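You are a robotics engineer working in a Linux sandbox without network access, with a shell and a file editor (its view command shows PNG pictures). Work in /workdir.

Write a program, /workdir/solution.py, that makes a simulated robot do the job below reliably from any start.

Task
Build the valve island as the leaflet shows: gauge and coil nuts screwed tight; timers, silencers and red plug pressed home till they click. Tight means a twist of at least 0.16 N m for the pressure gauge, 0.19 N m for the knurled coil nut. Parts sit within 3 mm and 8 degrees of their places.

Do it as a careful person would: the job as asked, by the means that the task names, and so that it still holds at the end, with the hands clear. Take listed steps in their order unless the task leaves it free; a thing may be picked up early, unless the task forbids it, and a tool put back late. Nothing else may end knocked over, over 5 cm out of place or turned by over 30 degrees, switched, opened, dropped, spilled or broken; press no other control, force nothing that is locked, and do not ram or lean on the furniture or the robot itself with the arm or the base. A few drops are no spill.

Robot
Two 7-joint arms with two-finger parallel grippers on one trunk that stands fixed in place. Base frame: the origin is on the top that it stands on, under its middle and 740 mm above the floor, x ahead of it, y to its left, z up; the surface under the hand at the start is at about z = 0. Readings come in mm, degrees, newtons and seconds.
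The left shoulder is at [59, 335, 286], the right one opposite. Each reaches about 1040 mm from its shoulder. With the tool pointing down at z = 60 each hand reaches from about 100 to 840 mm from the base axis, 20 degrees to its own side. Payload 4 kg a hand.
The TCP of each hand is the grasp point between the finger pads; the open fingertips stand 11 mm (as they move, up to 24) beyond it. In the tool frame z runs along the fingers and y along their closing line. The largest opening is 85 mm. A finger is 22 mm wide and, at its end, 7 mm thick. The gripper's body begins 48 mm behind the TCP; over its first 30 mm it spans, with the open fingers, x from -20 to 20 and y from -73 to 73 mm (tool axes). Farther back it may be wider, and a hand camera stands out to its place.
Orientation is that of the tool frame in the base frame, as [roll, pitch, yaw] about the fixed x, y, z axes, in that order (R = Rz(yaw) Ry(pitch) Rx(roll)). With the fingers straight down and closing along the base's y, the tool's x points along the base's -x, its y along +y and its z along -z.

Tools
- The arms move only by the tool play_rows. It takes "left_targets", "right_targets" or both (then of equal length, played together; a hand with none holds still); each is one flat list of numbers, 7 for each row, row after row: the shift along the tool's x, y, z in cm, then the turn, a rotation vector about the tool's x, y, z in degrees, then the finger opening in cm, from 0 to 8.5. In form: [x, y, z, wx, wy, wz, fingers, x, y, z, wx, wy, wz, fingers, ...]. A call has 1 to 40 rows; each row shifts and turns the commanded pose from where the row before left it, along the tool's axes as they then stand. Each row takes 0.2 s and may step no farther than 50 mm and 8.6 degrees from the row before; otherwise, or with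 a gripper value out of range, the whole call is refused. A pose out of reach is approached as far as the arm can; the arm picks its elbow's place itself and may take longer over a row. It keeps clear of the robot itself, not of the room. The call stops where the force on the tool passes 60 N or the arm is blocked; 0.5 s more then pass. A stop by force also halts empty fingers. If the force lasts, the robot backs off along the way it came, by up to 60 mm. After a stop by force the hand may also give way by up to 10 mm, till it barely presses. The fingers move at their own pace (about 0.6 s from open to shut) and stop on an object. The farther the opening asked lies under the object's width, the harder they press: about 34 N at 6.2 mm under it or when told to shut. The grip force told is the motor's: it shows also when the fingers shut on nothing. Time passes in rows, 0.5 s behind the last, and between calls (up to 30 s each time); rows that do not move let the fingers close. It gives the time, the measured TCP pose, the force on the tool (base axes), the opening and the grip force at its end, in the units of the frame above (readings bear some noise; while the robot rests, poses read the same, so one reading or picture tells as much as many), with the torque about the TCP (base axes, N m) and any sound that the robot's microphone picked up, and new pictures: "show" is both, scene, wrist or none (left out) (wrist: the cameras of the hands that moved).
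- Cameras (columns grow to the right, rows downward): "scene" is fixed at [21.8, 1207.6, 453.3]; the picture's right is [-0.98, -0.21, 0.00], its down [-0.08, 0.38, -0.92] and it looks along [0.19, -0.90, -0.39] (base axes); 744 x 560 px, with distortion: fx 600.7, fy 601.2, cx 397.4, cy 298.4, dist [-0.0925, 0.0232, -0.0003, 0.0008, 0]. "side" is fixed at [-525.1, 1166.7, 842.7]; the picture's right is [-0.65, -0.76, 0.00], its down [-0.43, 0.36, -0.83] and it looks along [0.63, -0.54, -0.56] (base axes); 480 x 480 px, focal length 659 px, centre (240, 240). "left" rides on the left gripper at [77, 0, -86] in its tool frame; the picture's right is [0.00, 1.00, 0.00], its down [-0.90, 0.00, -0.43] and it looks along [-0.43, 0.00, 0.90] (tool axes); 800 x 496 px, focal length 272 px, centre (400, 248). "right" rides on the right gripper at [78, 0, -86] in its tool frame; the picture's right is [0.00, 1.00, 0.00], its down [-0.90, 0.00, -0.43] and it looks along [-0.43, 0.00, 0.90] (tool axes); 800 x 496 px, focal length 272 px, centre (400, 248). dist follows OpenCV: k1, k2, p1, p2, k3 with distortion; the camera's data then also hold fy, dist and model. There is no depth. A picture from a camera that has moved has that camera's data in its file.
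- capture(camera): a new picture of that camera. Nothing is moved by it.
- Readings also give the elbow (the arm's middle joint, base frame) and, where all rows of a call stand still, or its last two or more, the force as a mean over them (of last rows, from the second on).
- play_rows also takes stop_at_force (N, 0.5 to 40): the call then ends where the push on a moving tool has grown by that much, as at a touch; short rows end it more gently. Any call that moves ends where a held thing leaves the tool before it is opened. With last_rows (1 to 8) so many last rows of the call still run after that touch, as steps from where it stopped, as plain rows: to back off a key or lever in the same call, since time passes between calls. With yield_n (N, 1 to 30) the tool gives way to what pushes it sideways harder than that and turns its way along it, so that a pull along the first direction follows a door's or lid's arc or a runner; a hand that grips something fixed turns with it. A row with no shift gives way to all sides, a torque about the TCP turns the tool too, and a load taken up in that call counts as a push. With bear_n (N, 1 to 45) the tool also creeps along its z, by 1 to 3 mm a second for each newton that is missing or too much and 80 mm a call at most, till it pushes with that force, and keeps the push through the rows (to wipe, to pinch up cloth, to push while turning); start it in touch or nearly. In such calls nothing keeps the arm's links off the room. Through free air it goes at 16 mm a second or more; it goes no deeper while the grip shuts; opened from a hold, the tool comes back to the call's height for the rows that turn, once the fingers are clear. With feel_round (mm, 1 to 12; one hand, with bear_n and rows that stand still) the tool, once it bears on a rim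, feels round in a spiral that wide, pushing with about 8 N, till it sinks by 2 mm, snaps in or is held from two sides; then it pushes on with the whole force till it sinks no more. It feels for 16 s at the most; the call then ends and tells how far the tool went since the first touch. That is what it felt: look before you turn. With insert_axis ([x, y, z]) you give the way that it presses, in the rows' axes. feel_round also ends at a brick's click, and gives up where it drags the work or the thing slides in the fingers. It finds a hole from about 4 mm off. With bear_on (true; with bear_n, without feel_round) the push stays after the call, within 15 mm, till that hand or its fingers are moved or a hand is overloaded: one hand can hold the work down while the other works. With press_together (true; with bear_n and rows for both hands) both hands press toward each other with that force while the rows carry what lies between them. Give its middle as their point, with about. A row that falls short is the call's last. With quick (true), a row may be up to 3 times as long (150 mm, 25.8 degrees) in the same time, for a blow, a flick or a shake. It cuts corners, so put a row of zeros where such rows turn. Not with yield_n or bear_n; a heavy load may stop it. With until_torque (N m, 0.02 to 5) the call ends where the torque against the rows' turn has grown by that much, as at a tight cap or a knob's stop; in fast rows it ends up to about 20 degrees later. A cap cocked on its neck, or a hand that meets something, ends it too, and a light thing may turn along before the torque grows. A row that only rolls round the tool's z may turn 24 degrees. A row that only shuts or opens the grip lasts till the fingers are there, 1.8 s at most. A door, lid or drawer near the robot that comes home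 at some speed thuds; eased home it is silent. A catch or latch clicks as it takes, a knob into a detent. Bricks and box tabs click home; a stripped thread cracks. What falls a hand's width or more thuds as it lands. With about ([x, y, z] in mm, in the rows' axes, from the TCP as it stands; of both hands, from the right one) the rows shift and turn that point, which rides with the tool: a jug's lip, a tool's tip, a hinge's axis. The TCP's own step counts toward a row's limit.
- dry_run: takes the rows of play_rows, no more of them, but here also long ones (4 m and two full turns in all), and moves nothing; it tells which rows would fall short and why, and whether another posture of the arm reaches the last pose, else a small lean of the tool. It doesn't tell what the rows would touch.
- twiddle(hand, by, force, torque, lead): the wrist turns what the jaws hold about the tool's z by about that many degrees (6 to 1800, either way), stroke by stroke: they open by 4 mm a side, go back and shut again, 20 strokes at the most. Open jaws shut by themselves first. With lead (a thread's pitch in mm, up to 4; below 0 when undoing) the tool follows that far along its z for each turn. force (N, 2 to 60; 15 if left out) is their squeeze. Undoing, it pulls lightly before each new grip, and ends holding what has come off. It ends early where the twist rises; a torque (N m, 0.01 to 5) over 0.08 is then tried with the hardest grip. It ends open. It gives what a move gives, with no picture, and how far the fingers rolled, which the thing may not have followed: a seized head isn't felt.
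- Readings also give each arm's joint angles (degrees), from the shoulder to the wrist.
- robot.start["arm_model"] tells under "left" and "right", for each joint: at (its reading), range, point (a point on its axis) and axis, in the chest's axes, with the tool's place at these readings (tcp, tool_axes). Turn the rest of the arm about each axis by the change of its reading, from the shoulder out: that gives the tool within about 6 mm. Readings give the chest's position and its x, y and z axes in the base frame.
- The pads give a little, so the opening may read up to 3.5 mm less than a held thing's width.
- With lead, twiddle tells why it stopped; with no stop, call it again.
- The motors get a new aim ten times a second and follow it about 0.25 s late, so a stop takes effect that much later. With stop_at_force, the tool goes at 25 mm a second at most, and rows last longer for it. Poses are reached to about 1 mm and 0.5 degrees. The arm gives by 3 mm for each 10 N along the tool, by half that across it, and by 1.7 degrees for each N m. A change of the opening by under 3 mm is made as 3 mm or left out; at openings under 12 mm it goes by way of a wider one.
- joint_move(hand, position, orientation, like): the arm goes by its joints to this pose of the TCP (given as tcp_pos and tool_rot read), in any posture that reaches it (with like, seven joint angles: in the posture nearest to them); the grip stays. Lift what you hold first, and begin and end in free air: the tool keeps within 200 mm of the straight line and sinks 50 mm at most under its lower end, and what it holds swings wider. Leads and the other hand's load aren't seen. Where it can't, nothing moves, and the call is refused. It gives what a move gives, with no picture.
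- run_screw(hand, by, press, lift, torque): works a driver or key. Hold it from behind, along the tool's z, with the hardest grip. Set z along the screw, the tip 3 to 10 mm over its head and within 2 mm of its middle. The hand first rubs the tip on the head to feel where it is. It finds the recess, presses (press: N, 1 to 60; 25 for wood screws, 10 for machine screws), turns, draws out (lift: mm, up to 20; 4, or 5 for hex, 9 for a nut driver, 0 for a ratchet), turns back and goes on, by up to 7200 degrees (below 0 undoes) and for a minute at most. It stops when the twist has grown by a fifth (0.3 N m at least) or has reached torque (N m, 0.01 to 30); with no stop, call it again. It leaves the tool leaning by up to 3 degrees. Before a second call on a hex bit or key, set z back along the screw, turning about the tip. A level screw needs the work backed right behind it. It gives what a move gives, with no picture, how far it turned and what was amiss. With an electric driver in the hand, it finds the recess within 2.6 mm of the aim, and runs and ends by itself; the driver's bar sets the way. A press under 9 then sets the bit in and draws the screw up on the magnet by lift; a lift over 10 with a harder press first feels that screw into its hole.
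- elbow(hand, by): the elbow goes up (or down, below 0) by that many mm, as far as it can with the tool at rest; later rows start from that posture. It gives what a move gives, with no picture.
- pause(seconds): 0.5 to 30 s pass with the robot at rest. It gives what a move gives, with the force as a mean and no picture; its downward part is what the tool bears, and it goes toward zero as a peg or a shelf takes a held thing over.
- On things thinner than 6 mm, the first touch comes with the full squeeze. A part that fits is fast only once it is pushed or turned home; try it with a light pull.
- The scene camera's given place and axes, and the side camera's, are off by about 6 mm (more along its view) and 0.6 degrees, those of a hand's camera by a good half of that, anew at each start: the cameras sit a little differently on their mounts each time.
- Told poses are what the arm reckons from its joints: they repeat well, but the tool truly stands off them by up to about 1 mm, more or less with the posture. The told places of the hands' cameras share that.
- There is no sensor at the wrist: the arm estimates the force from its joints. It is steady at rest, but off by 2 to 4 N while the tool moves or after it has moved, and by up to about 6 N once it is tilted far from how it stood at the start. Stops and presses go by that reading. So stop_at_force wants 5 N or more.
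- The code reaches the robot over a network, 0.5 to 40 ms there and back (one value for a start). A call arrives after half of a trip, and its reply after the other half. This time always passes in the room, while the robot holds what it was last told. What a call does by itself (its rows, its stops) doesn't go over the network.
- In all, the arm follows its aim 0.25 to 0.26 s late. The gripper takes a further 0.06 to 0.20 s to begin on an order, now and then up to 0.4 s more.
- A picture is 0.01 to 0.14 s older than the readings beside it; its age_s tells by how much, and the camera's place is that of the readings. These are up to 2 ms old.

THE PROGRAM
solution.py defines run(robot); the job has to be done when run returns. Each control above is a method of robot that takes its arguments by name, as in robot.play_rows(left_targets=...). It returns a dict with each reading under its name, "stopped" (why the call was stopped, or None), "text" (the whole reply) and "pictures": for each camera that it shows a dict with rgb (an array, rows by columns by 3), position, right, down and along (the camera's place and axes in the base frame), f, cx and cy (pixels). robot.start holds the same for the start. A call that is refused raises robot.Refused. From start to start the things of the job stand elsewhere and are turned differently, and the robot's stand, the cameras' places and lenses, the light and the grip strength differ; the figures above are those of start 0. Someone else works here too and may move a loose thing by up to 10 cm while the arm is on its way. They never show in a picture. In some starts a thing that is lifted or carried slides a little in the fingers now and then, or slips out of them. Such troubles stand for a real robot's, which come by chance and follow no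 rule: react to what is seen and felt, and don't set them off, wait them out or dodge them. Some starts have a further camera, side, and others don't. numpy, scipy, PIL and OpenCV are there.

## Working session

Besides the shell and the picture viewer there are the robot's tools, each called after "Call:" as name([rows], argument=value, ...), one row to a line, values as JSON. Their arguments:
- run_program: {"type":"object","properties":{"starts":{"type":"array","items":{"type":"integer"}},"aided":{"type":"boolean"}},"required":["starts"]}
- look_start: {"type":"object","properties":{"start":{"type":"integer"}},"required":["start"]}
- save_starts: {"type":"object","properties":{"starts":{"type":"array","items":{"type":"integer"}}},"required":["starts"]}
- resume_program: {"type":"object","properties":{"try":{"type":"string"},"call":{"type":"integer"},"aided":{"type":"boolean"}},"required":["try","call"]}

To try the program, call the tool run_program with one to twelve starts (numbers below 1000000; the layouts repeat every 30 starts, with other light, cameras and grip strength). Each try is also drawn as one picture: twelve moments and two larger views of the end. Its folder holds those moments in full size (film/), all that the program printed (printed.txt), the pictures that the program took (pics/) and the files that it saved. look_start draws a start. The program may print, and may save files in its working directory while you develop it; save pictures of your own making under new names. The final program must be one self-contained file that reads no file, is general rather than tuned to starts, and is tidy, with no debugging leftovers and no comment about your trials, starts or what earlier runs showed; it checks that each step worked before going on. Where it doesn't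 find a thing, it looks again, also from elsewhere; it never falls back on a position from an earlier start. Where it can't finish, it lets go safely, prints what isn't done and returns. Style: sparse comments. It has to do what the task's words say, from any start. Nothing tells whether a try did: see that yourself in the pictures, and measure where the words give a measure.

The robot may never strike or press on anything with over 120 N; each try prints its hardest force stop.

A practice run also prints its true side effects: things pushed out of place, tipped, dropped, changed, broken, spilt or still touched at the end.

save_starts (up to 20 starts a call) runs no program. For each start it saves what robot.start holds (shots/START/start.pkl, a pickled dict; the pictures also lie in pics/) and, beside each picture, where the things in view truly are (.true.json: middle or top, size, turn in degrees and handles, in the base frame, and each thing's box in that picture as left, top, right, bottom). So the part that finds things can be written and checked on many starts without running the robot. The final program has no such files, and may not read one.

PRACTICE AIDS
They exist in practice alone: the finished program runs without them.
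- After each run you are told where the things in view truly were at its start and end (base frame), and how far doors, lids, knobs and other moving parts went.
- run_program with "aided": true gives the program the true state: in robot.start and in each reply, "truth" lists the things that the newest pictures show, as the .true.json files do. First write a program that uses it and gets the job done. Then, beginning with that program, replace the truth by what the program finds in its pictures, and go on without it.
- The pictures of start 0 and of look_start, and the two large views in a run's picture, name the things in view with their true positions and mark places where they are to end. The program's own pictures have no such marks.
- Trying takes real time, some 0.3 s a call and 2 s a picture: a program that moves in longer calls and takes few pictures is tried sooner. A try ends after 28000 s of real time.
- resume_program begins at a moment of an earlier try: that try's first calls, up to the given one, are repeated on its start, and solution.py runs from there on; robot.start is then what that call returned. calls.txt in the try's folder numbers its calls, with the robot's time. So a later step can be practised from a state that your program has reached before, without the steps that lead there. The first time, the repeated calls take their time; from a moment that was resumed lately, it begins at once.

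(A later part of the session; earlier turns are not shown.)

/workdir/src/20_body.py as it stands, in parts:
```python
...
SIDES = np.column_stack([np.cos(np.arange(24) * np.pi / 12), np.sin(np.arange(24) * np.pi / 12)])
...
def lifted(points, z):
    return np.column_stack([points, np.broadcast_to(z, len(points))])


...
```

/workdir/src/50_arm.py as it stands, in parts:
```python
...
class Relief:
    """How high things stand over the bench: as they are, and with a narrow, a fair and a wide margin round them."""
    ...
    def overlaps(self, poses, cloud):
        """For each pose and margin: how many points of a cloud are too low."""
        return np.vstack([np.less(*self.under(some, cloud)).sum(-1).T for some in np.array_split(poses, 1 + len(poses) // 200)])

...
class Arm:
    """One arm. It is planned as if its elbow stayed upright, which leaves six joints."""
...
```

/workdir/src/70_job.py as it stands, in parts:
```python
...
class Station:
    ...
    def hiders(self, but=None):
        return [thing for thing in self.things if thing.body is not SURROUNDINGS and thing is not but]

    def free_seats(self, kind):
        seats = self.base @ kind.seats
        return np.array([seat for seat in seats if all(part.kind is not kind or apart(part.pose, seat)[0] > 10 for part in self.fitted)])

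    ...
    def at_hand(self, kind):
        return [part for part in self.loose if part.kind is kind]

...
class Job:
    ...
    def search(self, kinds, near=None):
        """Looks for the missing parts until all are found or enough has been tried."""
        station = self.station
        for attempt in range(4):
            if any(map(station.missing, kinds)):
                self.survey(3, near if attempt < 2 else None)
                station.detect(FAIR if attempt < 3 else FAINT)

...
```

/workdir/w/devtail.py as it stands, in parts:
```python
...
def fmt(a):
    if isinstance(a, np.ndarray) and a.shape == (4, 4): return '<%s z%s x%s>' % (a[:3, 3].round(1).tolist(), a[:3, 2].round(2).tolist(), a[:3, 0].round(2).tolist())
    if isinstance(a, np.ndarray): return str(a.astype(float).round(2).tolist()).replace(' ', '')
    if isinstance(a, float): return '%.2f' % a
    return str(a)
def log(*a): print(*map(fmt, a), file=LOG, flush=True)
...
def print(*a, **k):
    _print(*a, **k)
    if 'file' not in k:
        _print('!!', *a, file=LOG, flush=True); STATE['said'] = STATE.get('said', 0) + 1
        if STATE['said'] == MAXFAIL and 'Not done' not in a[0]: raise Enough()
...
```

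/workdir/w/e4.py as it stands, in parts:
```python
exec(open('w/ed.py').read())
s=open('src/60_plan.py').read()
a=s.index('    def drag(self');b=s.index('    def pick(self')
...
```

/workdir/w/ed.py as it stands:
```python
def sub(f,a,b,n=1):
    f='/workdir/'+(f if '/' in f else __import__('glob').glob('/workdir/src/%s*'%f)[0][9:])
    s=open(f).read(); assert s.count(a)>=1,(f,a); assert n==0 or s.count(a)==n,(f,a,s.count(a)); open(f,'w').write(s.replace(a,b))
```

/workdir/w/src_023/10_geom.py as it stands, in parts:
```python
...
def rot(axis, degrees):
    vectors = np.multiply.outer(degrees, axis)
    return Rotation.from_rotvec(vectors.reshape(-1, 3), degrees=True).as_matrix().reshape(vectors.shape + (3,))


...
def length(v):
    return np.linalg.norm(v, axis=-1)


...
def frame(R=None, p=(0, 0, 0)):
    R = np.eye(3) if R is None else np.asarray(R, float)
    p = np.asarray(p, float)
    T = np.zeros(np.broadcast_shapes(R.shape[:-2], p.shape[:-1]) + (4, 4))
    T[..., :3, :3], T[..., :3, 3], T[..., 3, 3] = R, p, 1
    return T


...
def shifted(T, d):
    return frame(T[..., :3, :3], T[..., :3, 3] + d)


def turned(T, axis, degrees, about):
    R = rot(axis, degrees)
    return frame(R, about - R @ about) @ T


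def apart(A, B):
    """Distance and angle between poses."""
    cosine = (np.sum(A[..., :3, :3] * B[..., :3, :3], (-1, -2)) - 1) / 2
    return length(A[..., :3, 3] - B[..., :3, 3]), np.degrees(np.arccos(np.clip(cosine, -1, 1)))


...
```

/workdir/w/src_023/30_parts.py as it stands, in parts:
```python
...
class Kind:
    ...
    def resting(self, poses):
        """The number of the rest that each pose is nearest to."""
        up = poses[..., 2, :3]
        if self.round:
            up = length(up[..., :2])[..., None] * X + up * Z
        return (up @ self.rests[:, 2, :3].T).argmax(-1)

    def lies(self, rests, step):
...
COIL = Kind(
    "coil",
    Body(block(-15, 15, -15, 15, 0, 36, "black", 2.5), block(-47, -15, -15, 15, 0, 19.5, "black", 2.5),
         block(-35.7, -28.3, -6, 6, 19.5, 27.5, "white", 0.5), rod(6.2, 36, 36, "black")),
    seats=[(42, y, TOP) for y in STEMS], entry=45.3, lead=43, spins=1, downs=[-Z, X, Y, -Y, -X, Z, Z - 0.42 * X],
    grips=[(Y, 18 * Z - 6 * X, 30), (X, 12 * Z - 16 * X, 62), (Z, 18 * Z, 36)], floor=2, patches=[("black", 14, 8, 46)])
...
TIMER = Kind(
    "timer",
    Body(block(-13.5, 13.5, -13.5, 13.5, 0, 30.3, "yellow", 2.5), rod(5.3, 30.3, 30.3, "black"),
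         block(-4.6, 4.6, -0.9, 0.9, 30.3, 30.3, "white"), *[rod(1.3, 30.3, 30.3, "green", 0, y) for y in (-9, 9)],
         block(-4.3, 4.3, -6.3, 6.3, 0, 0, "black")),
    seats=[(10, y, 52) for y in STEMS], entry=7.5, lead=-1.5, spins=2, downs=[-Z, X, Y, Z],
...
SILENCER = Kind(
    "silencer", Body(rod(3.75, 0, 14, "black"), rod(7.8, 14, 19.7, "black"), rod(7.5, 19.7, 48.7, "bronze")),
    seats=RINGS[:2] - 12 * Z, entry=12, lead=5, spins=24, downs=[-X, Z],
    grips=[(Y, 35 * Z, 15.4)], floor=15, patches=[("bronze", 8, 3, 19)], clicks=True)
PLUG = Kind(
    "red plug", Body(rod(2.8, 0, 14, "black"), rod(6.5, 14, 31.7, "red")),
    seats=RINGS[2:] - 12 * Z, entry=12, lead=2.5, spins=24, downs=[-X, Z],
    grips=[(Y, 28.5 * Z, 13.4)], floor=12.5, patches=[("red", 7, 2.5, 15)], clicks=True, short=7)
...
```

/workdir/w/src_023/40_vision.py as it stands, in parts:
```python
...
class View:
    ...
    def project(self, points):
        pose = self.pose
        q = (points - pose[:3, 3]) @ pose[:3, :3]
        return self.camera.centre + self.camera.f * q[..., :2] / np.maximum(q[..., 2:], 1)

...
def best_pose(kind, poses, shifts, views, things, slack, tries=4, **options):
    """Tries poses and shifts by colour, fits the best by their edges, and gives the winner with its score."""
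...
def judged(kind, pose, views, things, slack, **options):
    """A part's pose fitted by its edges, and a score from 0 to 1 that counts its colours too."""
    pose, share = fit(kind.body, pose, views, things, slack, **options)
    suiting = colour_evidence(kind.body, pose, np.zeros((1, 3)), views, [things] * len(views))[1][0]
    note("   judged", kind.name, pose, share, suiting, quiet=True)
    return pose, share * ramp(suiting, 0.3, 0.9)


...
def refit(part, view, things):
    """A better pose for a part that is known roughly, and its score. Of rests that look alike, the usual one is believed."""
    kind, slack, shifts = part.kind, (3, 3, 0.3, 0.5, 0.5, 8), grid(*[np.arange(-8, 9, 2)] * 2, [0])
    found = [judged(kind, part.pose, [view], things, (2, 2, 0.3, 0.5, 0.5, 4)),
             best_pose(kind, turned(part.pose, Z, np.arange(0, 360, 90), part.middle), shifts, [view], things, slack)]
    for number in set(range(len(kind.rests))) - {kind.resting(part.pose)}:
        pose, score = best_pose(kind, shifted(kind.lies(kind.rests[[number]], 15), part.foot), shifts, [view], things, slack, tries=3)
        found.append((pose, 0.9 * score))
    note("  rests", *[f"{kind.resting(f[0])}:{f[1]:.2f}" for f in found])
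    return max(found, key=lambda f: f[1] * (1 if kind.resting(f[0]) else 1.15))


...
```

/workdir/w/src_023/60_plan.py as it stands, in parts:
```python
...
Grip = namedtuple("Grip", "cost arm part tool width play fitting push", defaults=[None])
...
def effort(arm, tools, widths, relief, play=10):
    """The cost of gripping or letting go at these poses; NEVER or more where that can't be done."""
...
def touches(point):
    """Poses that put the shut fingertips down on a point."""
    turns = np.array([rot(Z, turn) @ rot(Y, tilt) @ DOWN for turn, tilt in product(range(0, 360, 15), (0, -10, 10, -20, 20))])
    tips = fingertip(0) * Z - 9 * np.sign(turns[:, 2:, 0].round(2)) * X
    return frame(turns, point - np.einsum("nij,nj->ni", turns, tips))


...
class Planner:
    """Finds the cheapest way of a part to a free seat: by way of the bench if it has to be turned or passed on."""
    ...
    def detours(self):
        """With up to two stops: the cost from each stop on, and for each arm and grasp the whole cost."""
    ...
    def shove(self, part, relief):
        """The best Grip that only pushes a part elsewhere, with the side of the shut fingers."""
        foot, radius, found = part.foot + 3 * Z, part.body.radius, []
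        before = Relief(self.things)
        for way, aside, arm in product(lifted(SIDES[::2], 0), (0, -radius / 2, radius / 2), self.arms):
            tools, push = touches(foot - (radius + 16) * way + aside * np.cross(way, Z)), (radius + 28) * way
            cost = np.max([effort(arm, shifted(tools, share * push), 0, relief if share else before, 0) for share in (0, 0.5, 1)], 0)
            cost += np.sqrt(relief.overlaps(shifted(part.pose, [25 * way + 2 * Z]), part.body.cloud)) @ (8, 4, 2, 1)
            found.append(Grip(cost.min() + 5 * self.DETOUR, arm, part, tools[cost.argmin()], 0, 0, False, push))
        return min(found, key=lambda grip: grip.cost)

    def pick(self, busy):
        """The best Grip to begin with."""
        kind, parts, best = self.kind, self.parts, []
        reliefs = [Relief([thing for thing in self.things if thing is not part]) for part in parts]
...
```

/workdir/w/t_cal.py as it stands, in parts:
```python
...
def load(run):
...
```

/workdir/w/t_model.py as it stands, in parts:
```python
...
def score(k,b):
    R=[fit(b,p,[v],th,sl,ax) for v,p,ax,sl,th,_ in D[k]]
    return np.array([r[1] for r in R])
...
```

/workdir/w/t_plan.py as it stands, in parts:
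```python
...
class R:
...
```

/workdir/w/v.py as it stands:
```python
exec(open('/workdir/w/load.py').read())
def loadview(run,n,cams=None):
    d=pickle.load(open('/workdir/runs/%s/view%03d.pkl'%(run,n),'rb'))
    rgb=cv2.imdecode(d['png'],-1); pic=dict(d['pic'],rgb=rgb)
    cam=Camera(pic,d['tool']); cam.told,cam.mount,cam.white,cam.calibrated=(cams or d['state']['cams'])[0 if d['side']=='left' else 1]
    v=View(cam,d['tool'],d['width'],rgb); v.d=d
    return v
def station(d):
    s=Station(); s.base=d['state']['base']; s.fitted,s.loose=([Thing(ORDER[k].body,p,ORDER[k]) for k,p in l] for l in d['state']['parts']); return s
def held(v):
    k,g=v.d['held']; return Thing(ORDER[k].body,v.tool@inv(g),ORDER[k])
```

```bash
cd /workdir; cat > /tmp/e.py <<'EOF'
exec(open('w/ed.py').read())
s=open('src/60_plan.py').read()
a=s.index("        before = Relief(self.things)");b=s.index("        return min(found, key=lambda grip: grip.cost)")
sub('60',s[a:b],'''        before = Relief(self.things)
        for way in lifted(SIDES[::2], 0):
            there, push = shifted(part.pose, [30 * way]), (radius + 28) * way
            grasps = self.tools(there, self.kind.grasps)
            then = min(400, *((effort(arm, grasps, self.kind.widths, relief) + self.detours[1][arm]).min() for arm in self.arms))
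            then += np.sqrt(relief.overlaps(shifted(there, 2 * Z), part.body.cloud))[0] @ (8, 4, 2, 1)
            for aside, arm in product((0, -radius / 2, radius / 2), self.arms):
                tools = touches(foot - (radius + 16) * way + aside * np.cross(way, Z))
                cost = np.max([effort(arm, shifted(tools, share * push), 0, relief if share else before, 0) for share in (0, 0.5, 1)], 0)
                found.append(Grip(cost.min() + 4 * self.DETOUR + then, arm, part, tools[cost.argmin()], 0, 0, False, push))
''')
EOF
python /tmp/e.py; cat > /tmp/a.py <<'EOF'
__name__='x'
exec(open('/workdir/w/t_plan.py').read())
exec(open('/workdir/w/v.py').read())
VERBOSE=1
for run,call,kind in (('023_start7',120,COIL),('019_start13',357,SILENCER),('019_start1',-1,PLUG)):
    st=int(run.split('start')[1]);rb=R(st);arms=[Arm(rb,s) for s in ('left','right')];arms[int(st==7)].toll=8
    cs=sorted(int(f.split('state')[1][:-4]) for f in glob.glob(f'runs/{run}/state*.pkl'))
    d=pickle.load(open(f'runs/{run}/state{cs[-1] if call==-1 else call}.pkl','rb'))
    for a,m in zip(arms,d['aims']): a.aim,a.opening=m
    S=station(dict(state=d));t=time.time()
    parts=S.at_hand(kind)
    P=Planner(parts,S.free_seats(kind),S.base,arms,S.things);G=P.pick(arms[1]);print(time.time()-t)
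    g=P.shove(parts[0],P.relief);print('shove',g.cost,fmt(g.tool),g.push)
EOF
python /tmp/a.py;  sh() { sed -n "$2,$3p" runs/023_start$1/log.txt | grep -v -e judged -e '  found' -e places -e '^view' -e '^trouble'| cut -c1-210; echo -----; }; sh 15 1139 1400 | grep -v '^   \.'; sh 16 645 690
```

```text
pick left coil [450.48, 496.95, 18.0] cost 565.01 <[463.3, 549.4, 29.2] z[0.09, -0.15, -0.98] x[0.49, -0.85, 0.17]> [35.0, 43.0, 103.0, -17.0, 36.0, 109.0] [-33.06, -57.26, 0.0] 0 0
6.333984136581421
shove 565.0123523599162 <[463.3, 549.4, 29.2] z[0.09, -0.15, -0.98] x[0.49, -0.85, 0.17]> [-33.06 -57.26   0.  ]
pick right silencer [170.06, 338.73, 7.77] cost 98.83 <[170.1, 338.7, 27.3] z[0.0, 0.0, -1.0] x[0.76, -0.65, 0.0]> [81.0, 67.0, 45.0, 0.0, 68.0, 121.0] None 16 5
1.9701242446899414
shove 571.9193029837847 <[211.6, 351.4, 29.6] z[-0.33, 0.09, -0.94] x[0.91, -0.24, -0.34]> [-53.48   0.     0.  ]
pick right red plug [334.91, 220.26, 6.5] cost 584.37 <[343.5, 187.1, 28.0] z[0.0, 0.0, -1.0] x[-1.0, 0.0, 0.0]> [61.0, 54.0, 74.0, 0.0, 52.0, -119.0] [0.0, 45.13, 0.0] 0 0
4.565685033798218
shove 584.3733953183549 <[343.5, 187.1, 28.0] z[0.0, 0.0, -1.0] x[-1.0, 0.0, 0.0]> [ 0.   45.13  0.  ]
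!! Trying again: the timer slipped out of the fingers.
== checkpoint 347 fitted 9 cpu 83
found timer [302.7,500.1,13.69] <[294.5, 487.3, 13.6] z[0.54, 0.84, 0.01] x[0.01, 0.0, -1.0]> 0.53
pick left timer [302.7,500.1,13.69] cost 88.66 <[318.7, 489.8, 28.9] z[-0.32, 0.2, -0.93] x[0.78, -0.5, -0.37]> [15.0,39.0,122.0,27.0,38.0,24.0] None 30 5
  rests 1:0.55 1:0.56 0:0.14 2:0.51 3:0.15
confirm timer [0.45,-0.58,0.04] 179.71 0.56
pick left timer [303.15,499.53,13.67] cost 62.12 <[318.1, 489.9, 28.9] z[-0.31, 0.2, -0.93] x[0.78, -0.5, -0.37]> [15.0,39.0,122.0,27.0,38.0,24.0] None 30 5
  rests 0:0.57 0:0.57 1:0.52 2:0.52 3:0.14
confirm timer [-0.01,0.06,0.05] 0.73 0.57
put False <[322.1, 508.4, 13.7] z[0.87, -0.5, 0.0] x[0.0, -0.0, -1.0]> cost 103.45 <[344.4, 516.6, 29.0] z[-0.19, -0.32, -0.93] x[0.46, 0.81, -0.37]> [40.0,44.0,107.0,-9.0,51.0,-13.0]
   truth in hand [-0.32,-0.22,-0.32] -88.00 90
in hand [0.1,-0.06,-0.1] [0.01,1.13,0.01] 15.36 [-2.46,0.09,3.22] [0.02,-5.92,-0.01] 15.46 
== checkpoint 370 fitted 9 cpu 94
pick left timer [335.44,501.45,13.58] cost 62.88 <[345.9, 495.3, 27.4] z[-0.61, 0.36, -0.71] x[-0.61, 0.36, 0.7]> [7.0,54.0,100.0,28.0,66.0,-164.0] None 27 10
  rests 3:0.59 0:0.62 1:0.56 2:0.56 3:0.28
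confirm timer [-0.07,-0.08,-0.23] 178.96 0.62
pick left timer [335.37,501.37,13.65] cost 76.53 <[334.8, 501.8, 28.4] z[-0.01, 0.0, -1.0] x[-0.85, 0.52, 0.01]> [32.0,33.0,129.0,1.0,18.0,-118.0] None 27 10
  rests 0:0.51 2:0.54 1:0.49 2:0.58 3:0.24
confirm timer [-0.1,-0.59,-0.14] 0.29 0.51
put False <[385.2, 485.9, 13.7] z[0.0, 1.0, 0.0] x[0.0, 0.0, -1.0]> cost 74.97 <[385.2, 501.8, 28.8] z[0.0, -0.0, -1.0] x[-0.0, 1.0, 0.0]> [28.0,36.0,121.0,-0.0,23.0,-62.0]
   truth in hand [-0.03,-0.23,0.01] 179.00 90
in hand [-0.63,0.17,0.71] [-0.0,0.26,0.02] 17.97 [-0.75,0.17,0.87] [0.01,0.27,0.02] 17.99 
== checkpoint 387 fitted 9 cpu 97
pick left timer [385.31,500.7,13.57] cost 37.09 <[385.2, 514.4, 24.1] z[0.01, -0.86, -0.51] x[0.0, -0.51, 0.86]> [54.0,67.0,80.0,-31.0,87.0,162.0] None 27 10
  rests 0:0.43 0:0.44 1:0.39 2:0.36 3:0.17
confirm timer [-1.03,0.44,-0.05] 179.75 0.44
pick left timer [384.29,501.14,13.53] cost 75.68 <[384.3, 500.3, 28.3] z[-0.0, -0.0, -1.0] x[0.01, -1.0, 0.0]> [28.0,36.0,122.0,-0.0,23.0,117.0] None 27 10
  rests 1:0.57 1:0.60 0:0.20 2:0.58 3:0.22
confirm timer [0.21,0.46,-0.2] 179.95 0.60
pick left timer [384.5,501.59,13.54] cost 35.52 <[384.3, 515.4, 24.0] z[0.01, -0.87, -0.5] x[0.0, -0.5, 0.87]> [55.0,68.0,80.0,-31.0,87.0,162.0] None 27 10
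  rests 3:0.44 0:0.46 1:0.42 2:0.45 3:0.16
confirm timer [-0.36,-0.29,-0.1] 179.87 0.46
!! Trying again: the timer doesn't look the same twice.
== checkpoint 395 fitted 9 cpu 100
found timer [384.64,501.73,13.58] <[384.5, 516.9, 13.5] z[0.01, -1.0, 0.0] x[-1.0, -0.01, -0.0]> 0.54
pick left timer [384.64,501.73,13.58] cost 60.16 <[384.7, 489.6, 27.4] z[-0.0, 0.7, -0.71] x[0.01, -0.71, -0.7]> [-10.0,49.0,129.0,77.0,45.0,3.0] None 27 10
-----
  rests 0:0.41 0:0.41 1:0.15 2:0.17
confirm coil nut [-0.77,0.39,-0.0] 0.02 0.41
   . 193 t468 l n1 [170.8,479.2,71.9] e [0.2,-0.2,0.5] 0.2 F [-1.9,-0.9,0.6] Tz 0.15 w 34.80 q [-34,23,11,141,7,29,23]
   . 194 t469 l n6 [170.8,479.3,42.9] e [0.2,-0.1,-0.5] 0.1 F [-1.4,-0.8,-1.2] Tz 0.01 w 34.80 q [-34,29,10,142,6,22,23]
   . 195 t470 l n2 [170.7,479.1,34.9] e [0.1,-0.3,0.5] 0.1 F [-2.3,-1.1,0.1] Tz 0.09 w 34.80 q [-34,31,10,143,6,20,23]
   . 196 t471 l n2 [170.9,479.2,29.3] e [0.3,-0.2,-0.1] 0.1 F [-1.6,-0.4,0.2] Tz 0.09 w 34.80 q [-35,32,10,143,6,18,23]
   . 197 t472 l n1 [170.9,479.2,29.2] e [0.3,-0.2,-0.2] 0.1 F [-1.6,-0.5,0.0] Tz 0.08 w 0.00 q [-35,32,10,143,6,18,23]
   . 198 t473 l n1 [170.9,479.2,29.2] e [0.3,-0.2,-0.2] 0.1 F [-1.6,-0.5,0.1] Tz 0.07 w 34.80 q [-35,32,10,143,6,18,23]
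!! Trying again: the coil nut isn't between the fingers.
   . 199 t474 l n2 [170.3,480.0,84.2] e [-0.3,0.6,-0.2] 0.1 F [-2.0,-1.3,-0.8] Tz 0.08 w 34.80 q [-34,20,11,140,7,32,23]
== checkpoint 199 fitted 6 cpu 47
   . 200 t476 l n2 [177.2,478.5,143.1] e [-0.1,-0.4,0.9] 0.2 F [-2.2,-1.5,-2.2] Tz 0.06 w 34.80 q [-30,9,8,136,11,47,30]
   . 202 t480 l n16 [255.4,390.9,138.9] e [0.2,-0.4,-0.5] 0.4 F [-1.9,-0.9,-1.4] Tz 0.20 w 34.80 q [-32,4,-14,141,1,35,137]
   . 204 t481 l n4 [168.0,509.8,139.6] e [-1.2,-0.3,0.4] 0.6 F [-1.1,-0.8,-1.0] Tz 0.05 w 34.80 q [-54,4,6,141,-1,35,151]
-----
```

```bash
cd /workdir; sed -n 1139,1500p runs/023_start15/log.txt | grep -e '^view' -e '^confirm' -e '^found' -e '^pick' -e '^put' -e 'let go' -e '!!' | cut -c1-120 | head -50; cat > /tmp/a.py <<'EOF'
exec(open('/workdir/w/v.py').read())
ims=[]
for n in range(44,62):
    try: v=loadview('023_start15',n)
    except Exception: break
    o=[o for o in v.d['truth'] if 'timer' in o['name'] and o['tilt']>20]
    if not o: continue
    c=np.array(o[0]['centre']);uv=v.project(c);r=45*v.camera.f/length(v.eye-c)
    im=cv2.getRectSubPix((255*(v.image[...,::-1].clip(0,255)/255.)**.8).astype(np.uint8),(int(r*1.3),)*2,tuple(uv))
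    im=cv2.resize(im,(240,240),interpolation=cv2.INTER_CUBIC);cv2.putText(im,str(n),(5,20),0,.7,(0,0,255),2);ims.append(im)
while len(ims)%6: ims.append(ims[0]*0)
cv2.imwrite('m.png',np.vstack([np.hstack(ims[i:i+6]) for i in range(0,len(ims),6)]))
EOF
python /tmp/a.py
```

```text
!! Trying again: the timer slipped out of the fingers.
view 47 <[310.3, 444.5, 145.1] z[-0.23, 0.13, -0.97] x[0.84, -0.48, -0.26]> [0.06,-0.07,-0.05] [0.35,-0.49,0.07]
view 48 <[182.5, 498.9, 220.1] z[0.0, -0.0, -1.0] x[0.5, 0.86, 0.0]> [0.01,0.03,0.06] [0.69,-0.09,-0.2]
view 49 <[292.5, 416.5, 140.8] z[-0.0, 0.0, -1.0] x[0.5, 0.87, -0.0]> [-0.0,0.03,0.07] [0.65,-0.11,-0.18]
found timer [302.7,500.1,13.69] <[294.5, 487.3, 13.6] z[0.54, 0.84, 0.01] x[0.01, 0.0, -1.0]> 0.53
pick left timer [302.7,500.1,13.69] cost 88.66 <[318.7, 489.8, 28.9] z[-0.32, 0.2, -0.93] x[0.78, -0.5, -0.37]> [15.0,39
view 50 <[318.5, 490.6, 83.8] z[-0.31, 0.19, -0.93] x[0.78, -0.5, -0.37]> [0.09,-0.07,-0.05] [0.64,-0.47,0.09]
confirm timer [0.45,-0.58,0.04] 179.71 0.56
pick left timer [303.15,499.53,13.67] cost 62.12 <[318.1, 489.9, 28.9] z[-0.31, 0.2, -0.93] x[0.78, -0.5, -0.37]> [15.0,
view 51 <[318.1, 490.2, 83.3] z[-0.31, 0.21, -0.93] x[0.78, -0.5, -0.38]> [0.11,-0.05,0.02] [0.56,-0.4,-0.13]
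confirm timer [-0.01,0.06,0.05] 0.73 0.57
put False <[322.1, 508.4, 13.7] z[0.87, -0.5, 0.0] x[0.0, -0.0, -1.0]> cost 103.45 <[344.4, 516.6, 29.0] z[-0.19, -0.32,
view 52 <[344.6, 516.9, 73.7] z[-0.19, -0.31, -0.93] x[0.47, 0.8, -0.37]> [0.09,0.05,-0.05] [0.71,-0.2,-0.14]
pick left timer [335.44,501.45,13.58] cost 62.88 <[345.9, 495.3, 27.4] z[-0.61, 0.36, -0.71] x[-0.61, 0.36, 0.7]> [7.0,5
view 53 <[346.0, 494.7, 82.2] z[-0.61, 0.36, -0.7] x[-0.61, 0.35, 0.71]> [-0.02,-0.0,0.02] [0.07,-0.22,0.27]
confirm timer [-0.07,-0.08,-0.23] 178.96 0.62
pick left timer [335.37,501.37,13.65] cost 76.53 <[334.8, 501.8, 28.4] z[-0.01, 0.0, -1.0] x[-0.85, 0.52, 0.01]> [32.0,3
view 54 <[334.1, 501.4, 83.4] z[-0.0, -0.0, -1.0] x[-0.85, 0.52, 0.0]> [-0.03,0.03,0.07] [0.38,0.29,0.05]
confirm timer [-0.1,-0.59,-0.14] 0.29 0.51
put False <[385.2, 485.9, 13.7] z[0.0, 1.0, 0.0] x[0.0, 0.0, -1.0]> cost 74.97 <[385.2, 501.8, 28.8] z[0.0, -0.0, -1.0] 
view 55 <[386.0, 502.0, 73.1] z[0.0, 0.0, -1.0] x[-0.01, 1.0, 0.0]> [-0.02,0.08,-0.02] [0.33,-0.17,-0.01]
pick left timer [385.31,500.7,13.57] cost 37.09 <[385.2, 514.4, 24.1] z[0.01, -0.86, -0.51] x[0.0, -0.51, 0.86]> [54.0,6
view 56 <[385.9, 514.3, 78.4] z[0.01, -0.86, -0.51] x[0.0, -0.51, 0.86]> [0.01,-0.01,0.03] [0.07,-0.6,0.52]
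confirm timer [-1.03,0.44,-0.05] 179.75 0.44
pick left timer [384.29,501.14,13.53] cost 75.68 <[384.3, 500.3, 28.3] z[-0.0, -0.0, -1.0] x[0.01, -1.0, 0.0]> [28.0,36.
view 57 <[387.4, 506.3, 86.2] z[0.01, 0.01, -1.0] x[0.02, -1.0, -0.01]> [0.0,-0.09,-0.01] [0.11,-0.69,-0.09]
confirm timer [0.21,0.46,-0.2] 179.95 0.60
pick left timer [384.5,501.59,13.54] cost 35.52 <[384.3, 515.4, 24.0] z[0.01, -0.87, -0.5] x[0.0, -0.5, 0.87]> [55.0,68.
view 58 <[384.0, 515.9, 79.0] z[0.02, -0.87, -0.5] x[0.0, -0.5, 0.87]> [0.03,0.04,-0.03] [0.05,-1.19,0.48]
confirm timer [-0.36,-0.29,-0.1] 179.87 0.46
!! Trying again: the timer doesn't look the same twice.
view 59 <[299.1, 554.6, 121.9] z[0.29, -0.17, -0.94] x[0.81, -0.47, 0.34]> [0.03,-0.06,0.05] [0.78,-0.79,-0.1]
view 60 <[336.9, 513.8, 140.7] z[0.0, 0.01, -1.0] x[1.0, 0.0, 0.0]> [0.07,0.05,-0.01] [0.78,-0.5,0.13]
view 61 <[192.4, 707.4, 145.0] z[-0.13, -0.23, -0.96] x[0.48, 0.84, -0.27]> [0.07,0.09,-0.04] [0.79,-0.0,-0.01]
found timer [384.64,501.73,13.58] <[384.5, 516.9, 13.5] z[0.01, -1.0, 0.0] x[-1.0, -0.01, -0.0]> 0.54
pick left timer [384.64,501.73,13.58] cost 60.16 <[384.7, 489.6, 27.4] z[-0.0, 0.7, -0.71] x[0.01, -0.71, -0.7]> [-10.0,
view 62 <[384.9, 489.1, 82.6] z[-0.01, 0.71, -0.71] x[0.01, -0.71, -0.71]> [0.03,-0.13,-0.08] [0.36,-0.55,-0.11]
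confirm timer [0.36,-0.5,-0.04] 0.39 0.71
put False <[384.6, 626.0, 0.3] z[0.0, 0.0, 1.0] x[0.87, 0.5, 0.0]> cost 54.36 <[377.8, 637.9, 27.6] z[0.35, -0.61, -0.71
view 63 <[376.7, 638.6, 73.4] z[0.36, -0.61, -0.7] x[0.35, -0.61, 0.71]> [0.06,0.0,0.05] [0.42,-0.96,0.26]
pick left timer [384.75,626.44,15.24] cost 10.40 <[384.7, 626.5, 30.9] z[0.0, -0.0, -1.0] x[0.86, 0.5, 0.0]> [43.0,40.0,
view 64 <[385.1, 625.7, 84.6] z[0.0, -0.01, -1.0] x[0.87, 0.5, 0.0]> [0.05,-0.02,0.04] [0.88,-0.34,0.15]
confirm timer [0.28,0.07,-0.28] 0.33 0.68
put True <[220.1, 515.2, 52.0] z[-0.0, -0.0, 1.0] x[1.0, 0.0, 0.0]> cost 9.08 <[219.6, 515.2, 83.0] z[0.0, 0.0, -1.0] x[
view 65 <[220.3, 513.7, 102.8] z[-0.0, 0.01, -1.0] x[1.0, 0.01, 0.0]> [0.09,0.01,0.05] [0.78,-0.51,0.02]
let go at 0.13 True
pick left silencer [314.79,586.42,7.85] cost 57.52 <[311.7, 582.4, 29.3] z[-0.16, -0.21, -0.96] x[0.58, 0.77, -0.26]> [4
view 66 <[312.6, 582.0, 84.1] z[-0.16, -0.21, -0.96] x[0.58, 0.77, -0.27]> [0.04,0.0,-0.03] [0.79,-0.6,0.04]
confirm silencer [0.12,-0.71,-0.04] 0.02 0.52
put False <[322.4, 646.9, 8.0] z[0.5, -0.87, 0.0] x[-0.0, 0.0, 1.0]> cost 54.25 <[337.3, 621.0, 30.4] z[0.13, -0.22, -0.
```

View /workdir/m.png

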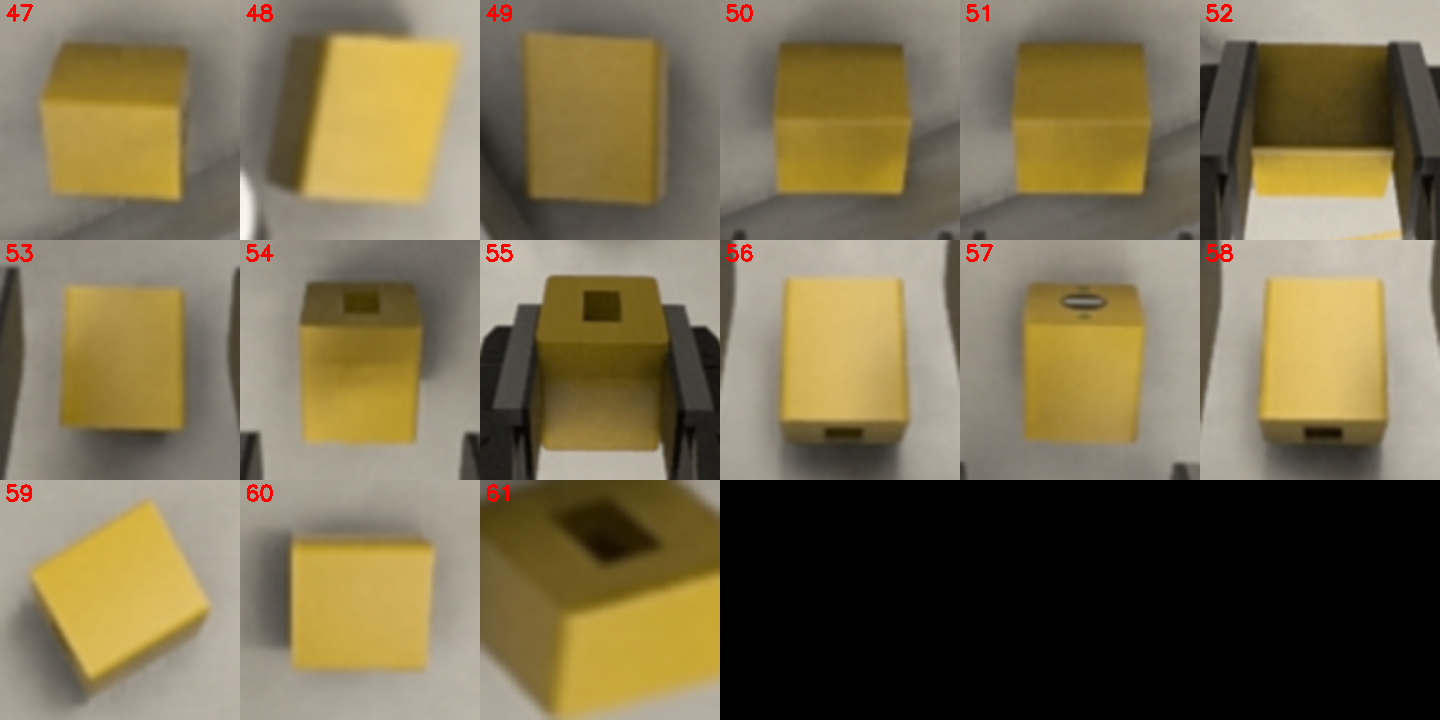

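```bash
cd /workdir; cat > /tmp/e.py <<'EOF'
exec(open('w/ed.py').read())
sub('30','''        up = poses[..., 2, :3]
        if self.round:
            up = length(up[..., :2])[..., None] * X + up * Z
        return (up @ self.rests[:, 2, :3].T).argmax(-1)
''','''        ups = (poses[..., None, :, :] @ self.twins)[..., 2, :3]
        return (ups @ self.rests[:, 2, :3].T).max(-2).argmax(-1)
''')
sub('40','''    """A better pose for a part that is known roughly, and its score. Of rests that look alike, the usual one is believed."""''',
'''    """A better pose for a part that is known roughly, and its score. Of poses that look alike, the likelier one is believed."""''')
sub('40','''    return max(found, key=lambda f: f[1] * (1 if kind.resting(f[0]) else 1.15))''',
'''    odds = [(1 if kind.resting(pose) else 1.15) * (1 if apart(pose @ kind.twins, part.pose)[1].min() > 20 else 1.1) for pose, _ in found]
    return found[np.argmax([score * odd for (_, score), odd in zip(found, odds)])]''')
EOF
python /tmp/e.py; cat > /tmp/a.py <<'EOF'
exec(open('/workdir/w/v.py').read())
VERBOSE=1
for n in (50,53,54,56,57,58,62):
    v=loadview('023_start15',n);S=station(v.d)
    p=[p for p in S.loose if p.kind is TIMER][0]
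    print(n,fmt(p.pose))
    for fl in (0,180):
      for sp in (0,90):
        T=turned(p.pose,Z,fl,p.middle)@frame(rot(Z,sp));print('    ',fl,sp,'%.2f'%judged(TIMER,T,[v],S.hiders(but=p),(2,2,.3,.5,.5,4))[1],end='')
    print();pose,score=refit(p,v,S.hiders(but=p));print('   ->',fmt(pose))
EOF
python /tmp/a.py; cat w/t_rest.py
```

```text
50 <[294.5, 487.3, 13.6] z[0.54, 0.84, 0.01] x[0.01, 0.0, -1.0]>
     0 0 0.55     0 90 0.55     180 0 0.56     180 90 0.56
  rests 1:0.55 1:0.56 0:0.14 2:0.51 3:0.15
   -> <[294.9, 487.0, 13.6] z[0.55, 0.83, 0.01] x[0.01, 0.01, -1.0]>
53 <[322.4, 509.1, 13.5] z[0.86, -0.5, 0.0] x[-0.0, 0.0, 1.0]>
     0 0 0.59     0 90 0.59     180 0 0.62     180 90 0.62
  rests 1:0.59 1:0.62 0:0.24 2:0.56 3:0.28
   -> <[322.4, 509.3, 13.4] z[0.85, -0.52, -0.01] x[0.0, -0.0, 1.0]>
54 <[348.3, 493.5, 13.5] z[-0.85, 0.52, 0.01] x[0.01, -0.0, 1.0]>
     0 0 0.51     0 90 0.49     180 0 0.54     180 90 0.64
  rests 1:0.51 1:0.54 0:0.22 2:0.58 3:0.24
   -> <[322.4, 508.6, 13.4] z[0.86, -0.52, -0.0] x[-0.52, -0.86, -0.0]>
56 <[385.4, 485.5, 13.5] z[-0.01, 1.0, 0.01] x[-0.0, -0.01, 1.0]>
     0 0 0.43     0 90 0.39     180 0 0.44     180 90 0.48
  rests 1:0.43 1:0.44 0:0.15 2:0.36 3:0.17
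   -> <[384.5, 486.0, 13.5] z[-0.01, 1.0, 0.0] x[-0.0, -0.0, 1.0]>
57 <[384.1, 516.3, 13.5] z[0.01, -1.0, 0.0] x[-0.0, -0.0, -1.0]>
     0 0 0.57     0 90 0.65     180 0 0.60     180 90 0.60
  rests 1:0.57 1:0.60 0:0.20 2:0.58 3:0.22
   -> <[384.3, 516.7, 13.3] z[0.01, -1.0, 0.0] x[0.0, -0.0, -1.0]>
58 <[384.7, 486.4, 13.5] z[-0.01, 1.0, 0.0] x[-0.0, -0.0, 1.0]>
     0 0 0.44     0 90 0.41     180 0 0.46     180 90 0.50
  rests 1:0.44 1:0.46 0:0.14 2:0.45 3:0.16
   -> <[384.4, 486.2, 13.5] z[-0.01, 1.0, -0.0] x[-0.0, 0.0, 1.0]>
62 <[384.5, 516.9, 13.5] z[0.01, -1.0, 0.0] x[-1.0, -0.01, -0.0]>
     0 0 0.71     0 90 0.57     180 0 0.56     180 90 0.56
  rests 2:0.71 2:0.71 0:0.17 1:0.51 3:0.18
   -> <[384.8, 516.4, 13.5] z[0.01, -1.0, 0.01] x[-1.0, -0.01, -0.0]>
exec(open('/workdir/w/v.py').read())
import re,io,contextlib
NAME={'pressure gauge':GAUGE,'black solenoid coil':COIL,'knurled coil nut':NUT,'yellow cycle timer':TIMER,'bronze silencer':SILENCER,'red blanking plug':PLUG}
LAST=[]
def note(*a,quiet=False):
    if a[0]=='  rests': LAST[:]=a[1:]
for run in sys.argv[1:]:
    L=open(f'runs/{run}/log.txt').read().split('\n');n=None;pick=None
    for l in L:
        if l.startswith('pick'): pick=np.array(eval(re.search(r'\[[^]]*\]',l).group(0)))
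        if l.startswith('view'): n=int(l.split()[1])
        if l.startswith('confirm') and not re.search('silencer|plug',l):
            v=loadview(run,n);S=station(v.d);part=min(S.loose,key=lambda p:length(p.middle-pick))
            t=time.time();pose,score=refit(part,v,S.hiders(but=part));m=apply(pose,part.body.middle)
            T=[o for o in v.d['truth'] or [] if NAME.get(o['name']) is part.kind]
            o=min(T,key=lambda o:length(m-o['centre'])) if T else None
            tilt=np.degrees(np.arccos(pose[2,2].clip(-1,1)))
            bad=o is None or abs(tilt-o['tilt'])>20 or length((m-o['centre'])[:2])>6
            sc=[float(x.split(':')[1]) for x in LAST];k=[x.split(':')[0] for x in LAST];w=str(part.kind.resting(pose))
            rival=max([s for s,kk in zip(sc,k) if kk!=w]+[0])
            if bad or rival>0.8*score or w!=k[0]: print(run,n,part.kind.name,'BAD'*bool(bad),'tilt %.0f'%tilt,o and o['tilt'],*LAST,'%.1fs'%(time.time()-t),flush=True)
```

```bash
cd /workdir; cat > /tmp/e.py <<'EOF'
exec(open('w/ed.py').read())
sub('40','''    found = [judged(kind, part.pose, [view], things, (2, 2, 0.3, 0.5, 0.5, 4)),
             best_pose(kind, turned(part.pose, Z, np.arange(0, 360, 90), part.middle), shifts, [view], things, slack)]
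''','''    found = [judged(kind, part.pose, [view], things, (2, 2, 0.3, 0.5, 0.5, 4))]
    for pose in part.pose @ frame(rot(Z, [0, 90] if len(kind.twins) == 2 else [0])):
        found.append(best_pose(kind, turned(pose, Z, np.arange(0, 360, 90), part.middle), shifts, [view], things, slack))
''')
EOF
python /tmp/e.py; python /tmp/a.py | grep -e '->' -e rests; export OMP_NUM_THREADS=1 OPENBLAS_NUM_THREADS=1; (python w/t_rest.py 023_start{1,13,7,27,2,3} > /tmp/o1 & python w/t_rest.py 023_start{5,9,11,15,16} 019_start27 > /tmp/o2; wait); cat /tmp/o1 /tmp/o2
```

```text
  rests 1:0.55 1:0.56 2:0.56 0:0.14 2:0.51 3:0.15
   -> <[294.9, 487.0, 13.6] z[0.55, 0.83, 0.01] x[0.01, 0.01, -1.0]>
  rests 1:0.59 1:0.62 2:0.62 0:0.24 2:0.56 3:0.28
   -> <[322.4, 509.3, 13.4] z[0.85, -0.52, -0.01] x[0.0, -0.0, 1.0]>
  rests 1:0.51 1:0.54 2:0.64 0:0.22 2:0.58 3:0.24
   -> <[322.3, 508.7, 13.5] z[0.86, -0.52, 0.0] x[-0.52, -0.86, -0.0]>
  rests 1:0.43 1:0.44 2:0.48 0:0.15 2:0.36 3:0.17
   -> <[384.1, 516.3, 13.5] z[0.01, -1.0, 0.0] x[-1.0, -0.01, 0.0]>
  rests 1:0.57 1:0.60 2:0.65 0:0.20 2:0.58 3:0.22
   -> <[384.3, 516.6, 13.3] z[0.01, -1.0, 0.0] x[1.0, 0.01, 0.0]>
  rests 1:0.44 1:0.46 2:0.50 0:0.14 2:0.45 3:0.16
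   -> <[383.9, 516.5, 13.4] z[0.01, -1.0, 0.0] x[-1.0, -0.01, 0.0]>
  rests 2:0.71 2:0.71 1:0.57 0:0.17 1:0.51 3:0.18
   -> <[384.8, 516.4, 13.5] z[0.01, -1.0, 0.01] x[-1.0, -0.01, -0.0]>
023_start13 21 coil BAD tilt 0 0 0:0.00 0:0.00 1:0.00 2:0.00 3:0.00 4:0.00 5:0.00 6:0.00 0.7s
023_start7 22 coil BAD tilt 0 0 0:0.00 0:0.00 1:0.00 2:0.00 3:0.00 4:0.00 5:0.00 6:0.00 0.7s
023_start2 40 timer  tilt 0 0 0:0.65 0:0.64 0:0.65 1:0.26 2:0.26 3:0.52 0.4s
023_start15 50 timer  tilt 89 90 1:0.55 1:0.56 2:0.56 0:0.14 2:0.51 3:0.15 0.4s
023_start15 51 timer  tilt 90 90 1:0.57 1:0.57 2:0.58 0:0.14 2:0.52 3:0.14 0.4s
023_start15 53 timer  tilt 90 90 1:0.59 1:0.62 2:0.62 0:0.24 2:0.56 3:0.28 0.4s
023_start15 54 timer  tilt 90 90 1:0.51 1:0.54 2:0.64 0:0.22 2:0.58 3:0.24 0.4s
023_start15 56 timer  tilt 90 90 1:0.43 1:0.44 2:0.48 0:0.15 2:0.36 3:0.17 0.4s
023_start15 57 timer  tilt 90 90 1:0.57 1:0.60 2:0.65 0:0.20 2:0.58 3:0.22 0.4s
023_start15 58 timer  tilt 90 90 1:0.44 1:0.46 2:0.50 0:0.14 2:0.45 3:0.16 0.4s
023_start15 62 timer  tilt 90 90 2:0.71 2:0.71 1:0.57 0:0.17 1:0.51 3:0.18 0.4s
023_start16 33 timer  tilt 0 0 0:0.64 0:0.64 0:0.62 1:0.29 2:0.29 3:0.54 0.3s
019_start27 12 pressure gauge BAD tilt 1 180 0:0.00 0:0.00 1:0.00 2:0.00 3:0.00 0.3s
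019_start27 41 timer  tilt 1 0 3:0.45 3:0.51 3:0.44 0:0.64 1:0.29 2:0.28 0.3s
019_start27 42 timer  tilt 0 0 3:0.51 3:0.51 3:0.51 0:0.61 1:0.19 2:0.19 0.3s
019_start27 44 timer  tilt 0 0 3:0.47 3:0.47 3:0.47 0:0.63 1:0.31 2:0.30 0.4s
019_start27 45 timer  tilt 0 0 3:0.48 3:0.47 3:0.48 0:0.56 1:0.22 2:0.21 0.4s
019_start27 47 timer  tilt 0 0 3:0.46 3:0.47 3:0.47 0:0.60 1:0.31 2:0.30 0.4s
019_start27 48 timer  tilt 0 0 3:0.43 3:0.44 3:0.44 0:0.51 1:0.19 2:0.18 0.4s
019_start27 49 timer  tilt 0 0 3:0.47 3:0.47 3:0.46 0:0.63 1:0.31 2:0.30 0.4s
019_start27 51 timer  tilt 90 90 1:0.66 1:0.66 2:0.66 0:0.24 2:0.60 3:0.27 0.3s
```

```bash
cd /workdir; cat > /tmp/a.py <<'EOF'
exec(open('/workdir/w/v.py').read())
import re
out=[]
for f in sorted(glob.glob('runs/023_*/log.txt')+glob.glob('runs/019_*/log.txt')):
    run=f.split('/')[1]
    for l in open(f):
        if l.startswith('pick'): pick=np.array(eval(re.search(r'\[[^]]*\]',l).group(0)))
        if l.startswith('view'): n=int(l.split()[1])
        if l.startswith('confirm timer'):
            v=loadview(run,n);S=station(v.d);p=min(S.loose,key=lambda p:length(p.middle-pick))
            o=min(v.d['truth'],key=lambda o:length(p.middle-o['centre']))
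            if o['tilt']>10 or p.pose[2,2]<.9: continue
            yaw=np.degrees(np.arctan2(p.pose[1,0],p.pose[0,0]));wrong=abs((yaw-o['yaw']-90+90)%180-90)>45
            s=[judged(TIMER,p.pose@frame(rot(Z,a)),[v],S.hiders(but=p),(2,2,.3,.5,.5,4))[1] for a in (0,90)]
            out.append('%s%.2f'%('W' if wrong else '',s[wrong*1]/max(s[1-wrong],.01)))
print(*out)
EOF
python /tmp/a.py
```

```text
1.23 1.30 1.30 1.22 1.26 1.28 1.28 1.33 1.29 1.29 1.27 1.30 1.30 1.23 1.23 1.24 1.34 1.28 1.31 1.26 1.29 1.33 1.31 1.29 1.34 1.27 1.28 1.26 1.28 1.28 1.30 1.28 1.30 1.30 1.29 1.31 1.30 1.31 1.07 1.28 1.34 1.28 1.23 1.24 1.28 1.32 1.29 1.25 1.26 1.25 1.26 1.30 1.31 1.27 1.20 1.27 1.29 1.29 1.20 1.31 1.27 1.30 1.28 1.30 1.23 1.31 1.32 1.29 1.27 1.28 1.28 1.26 1.30
```

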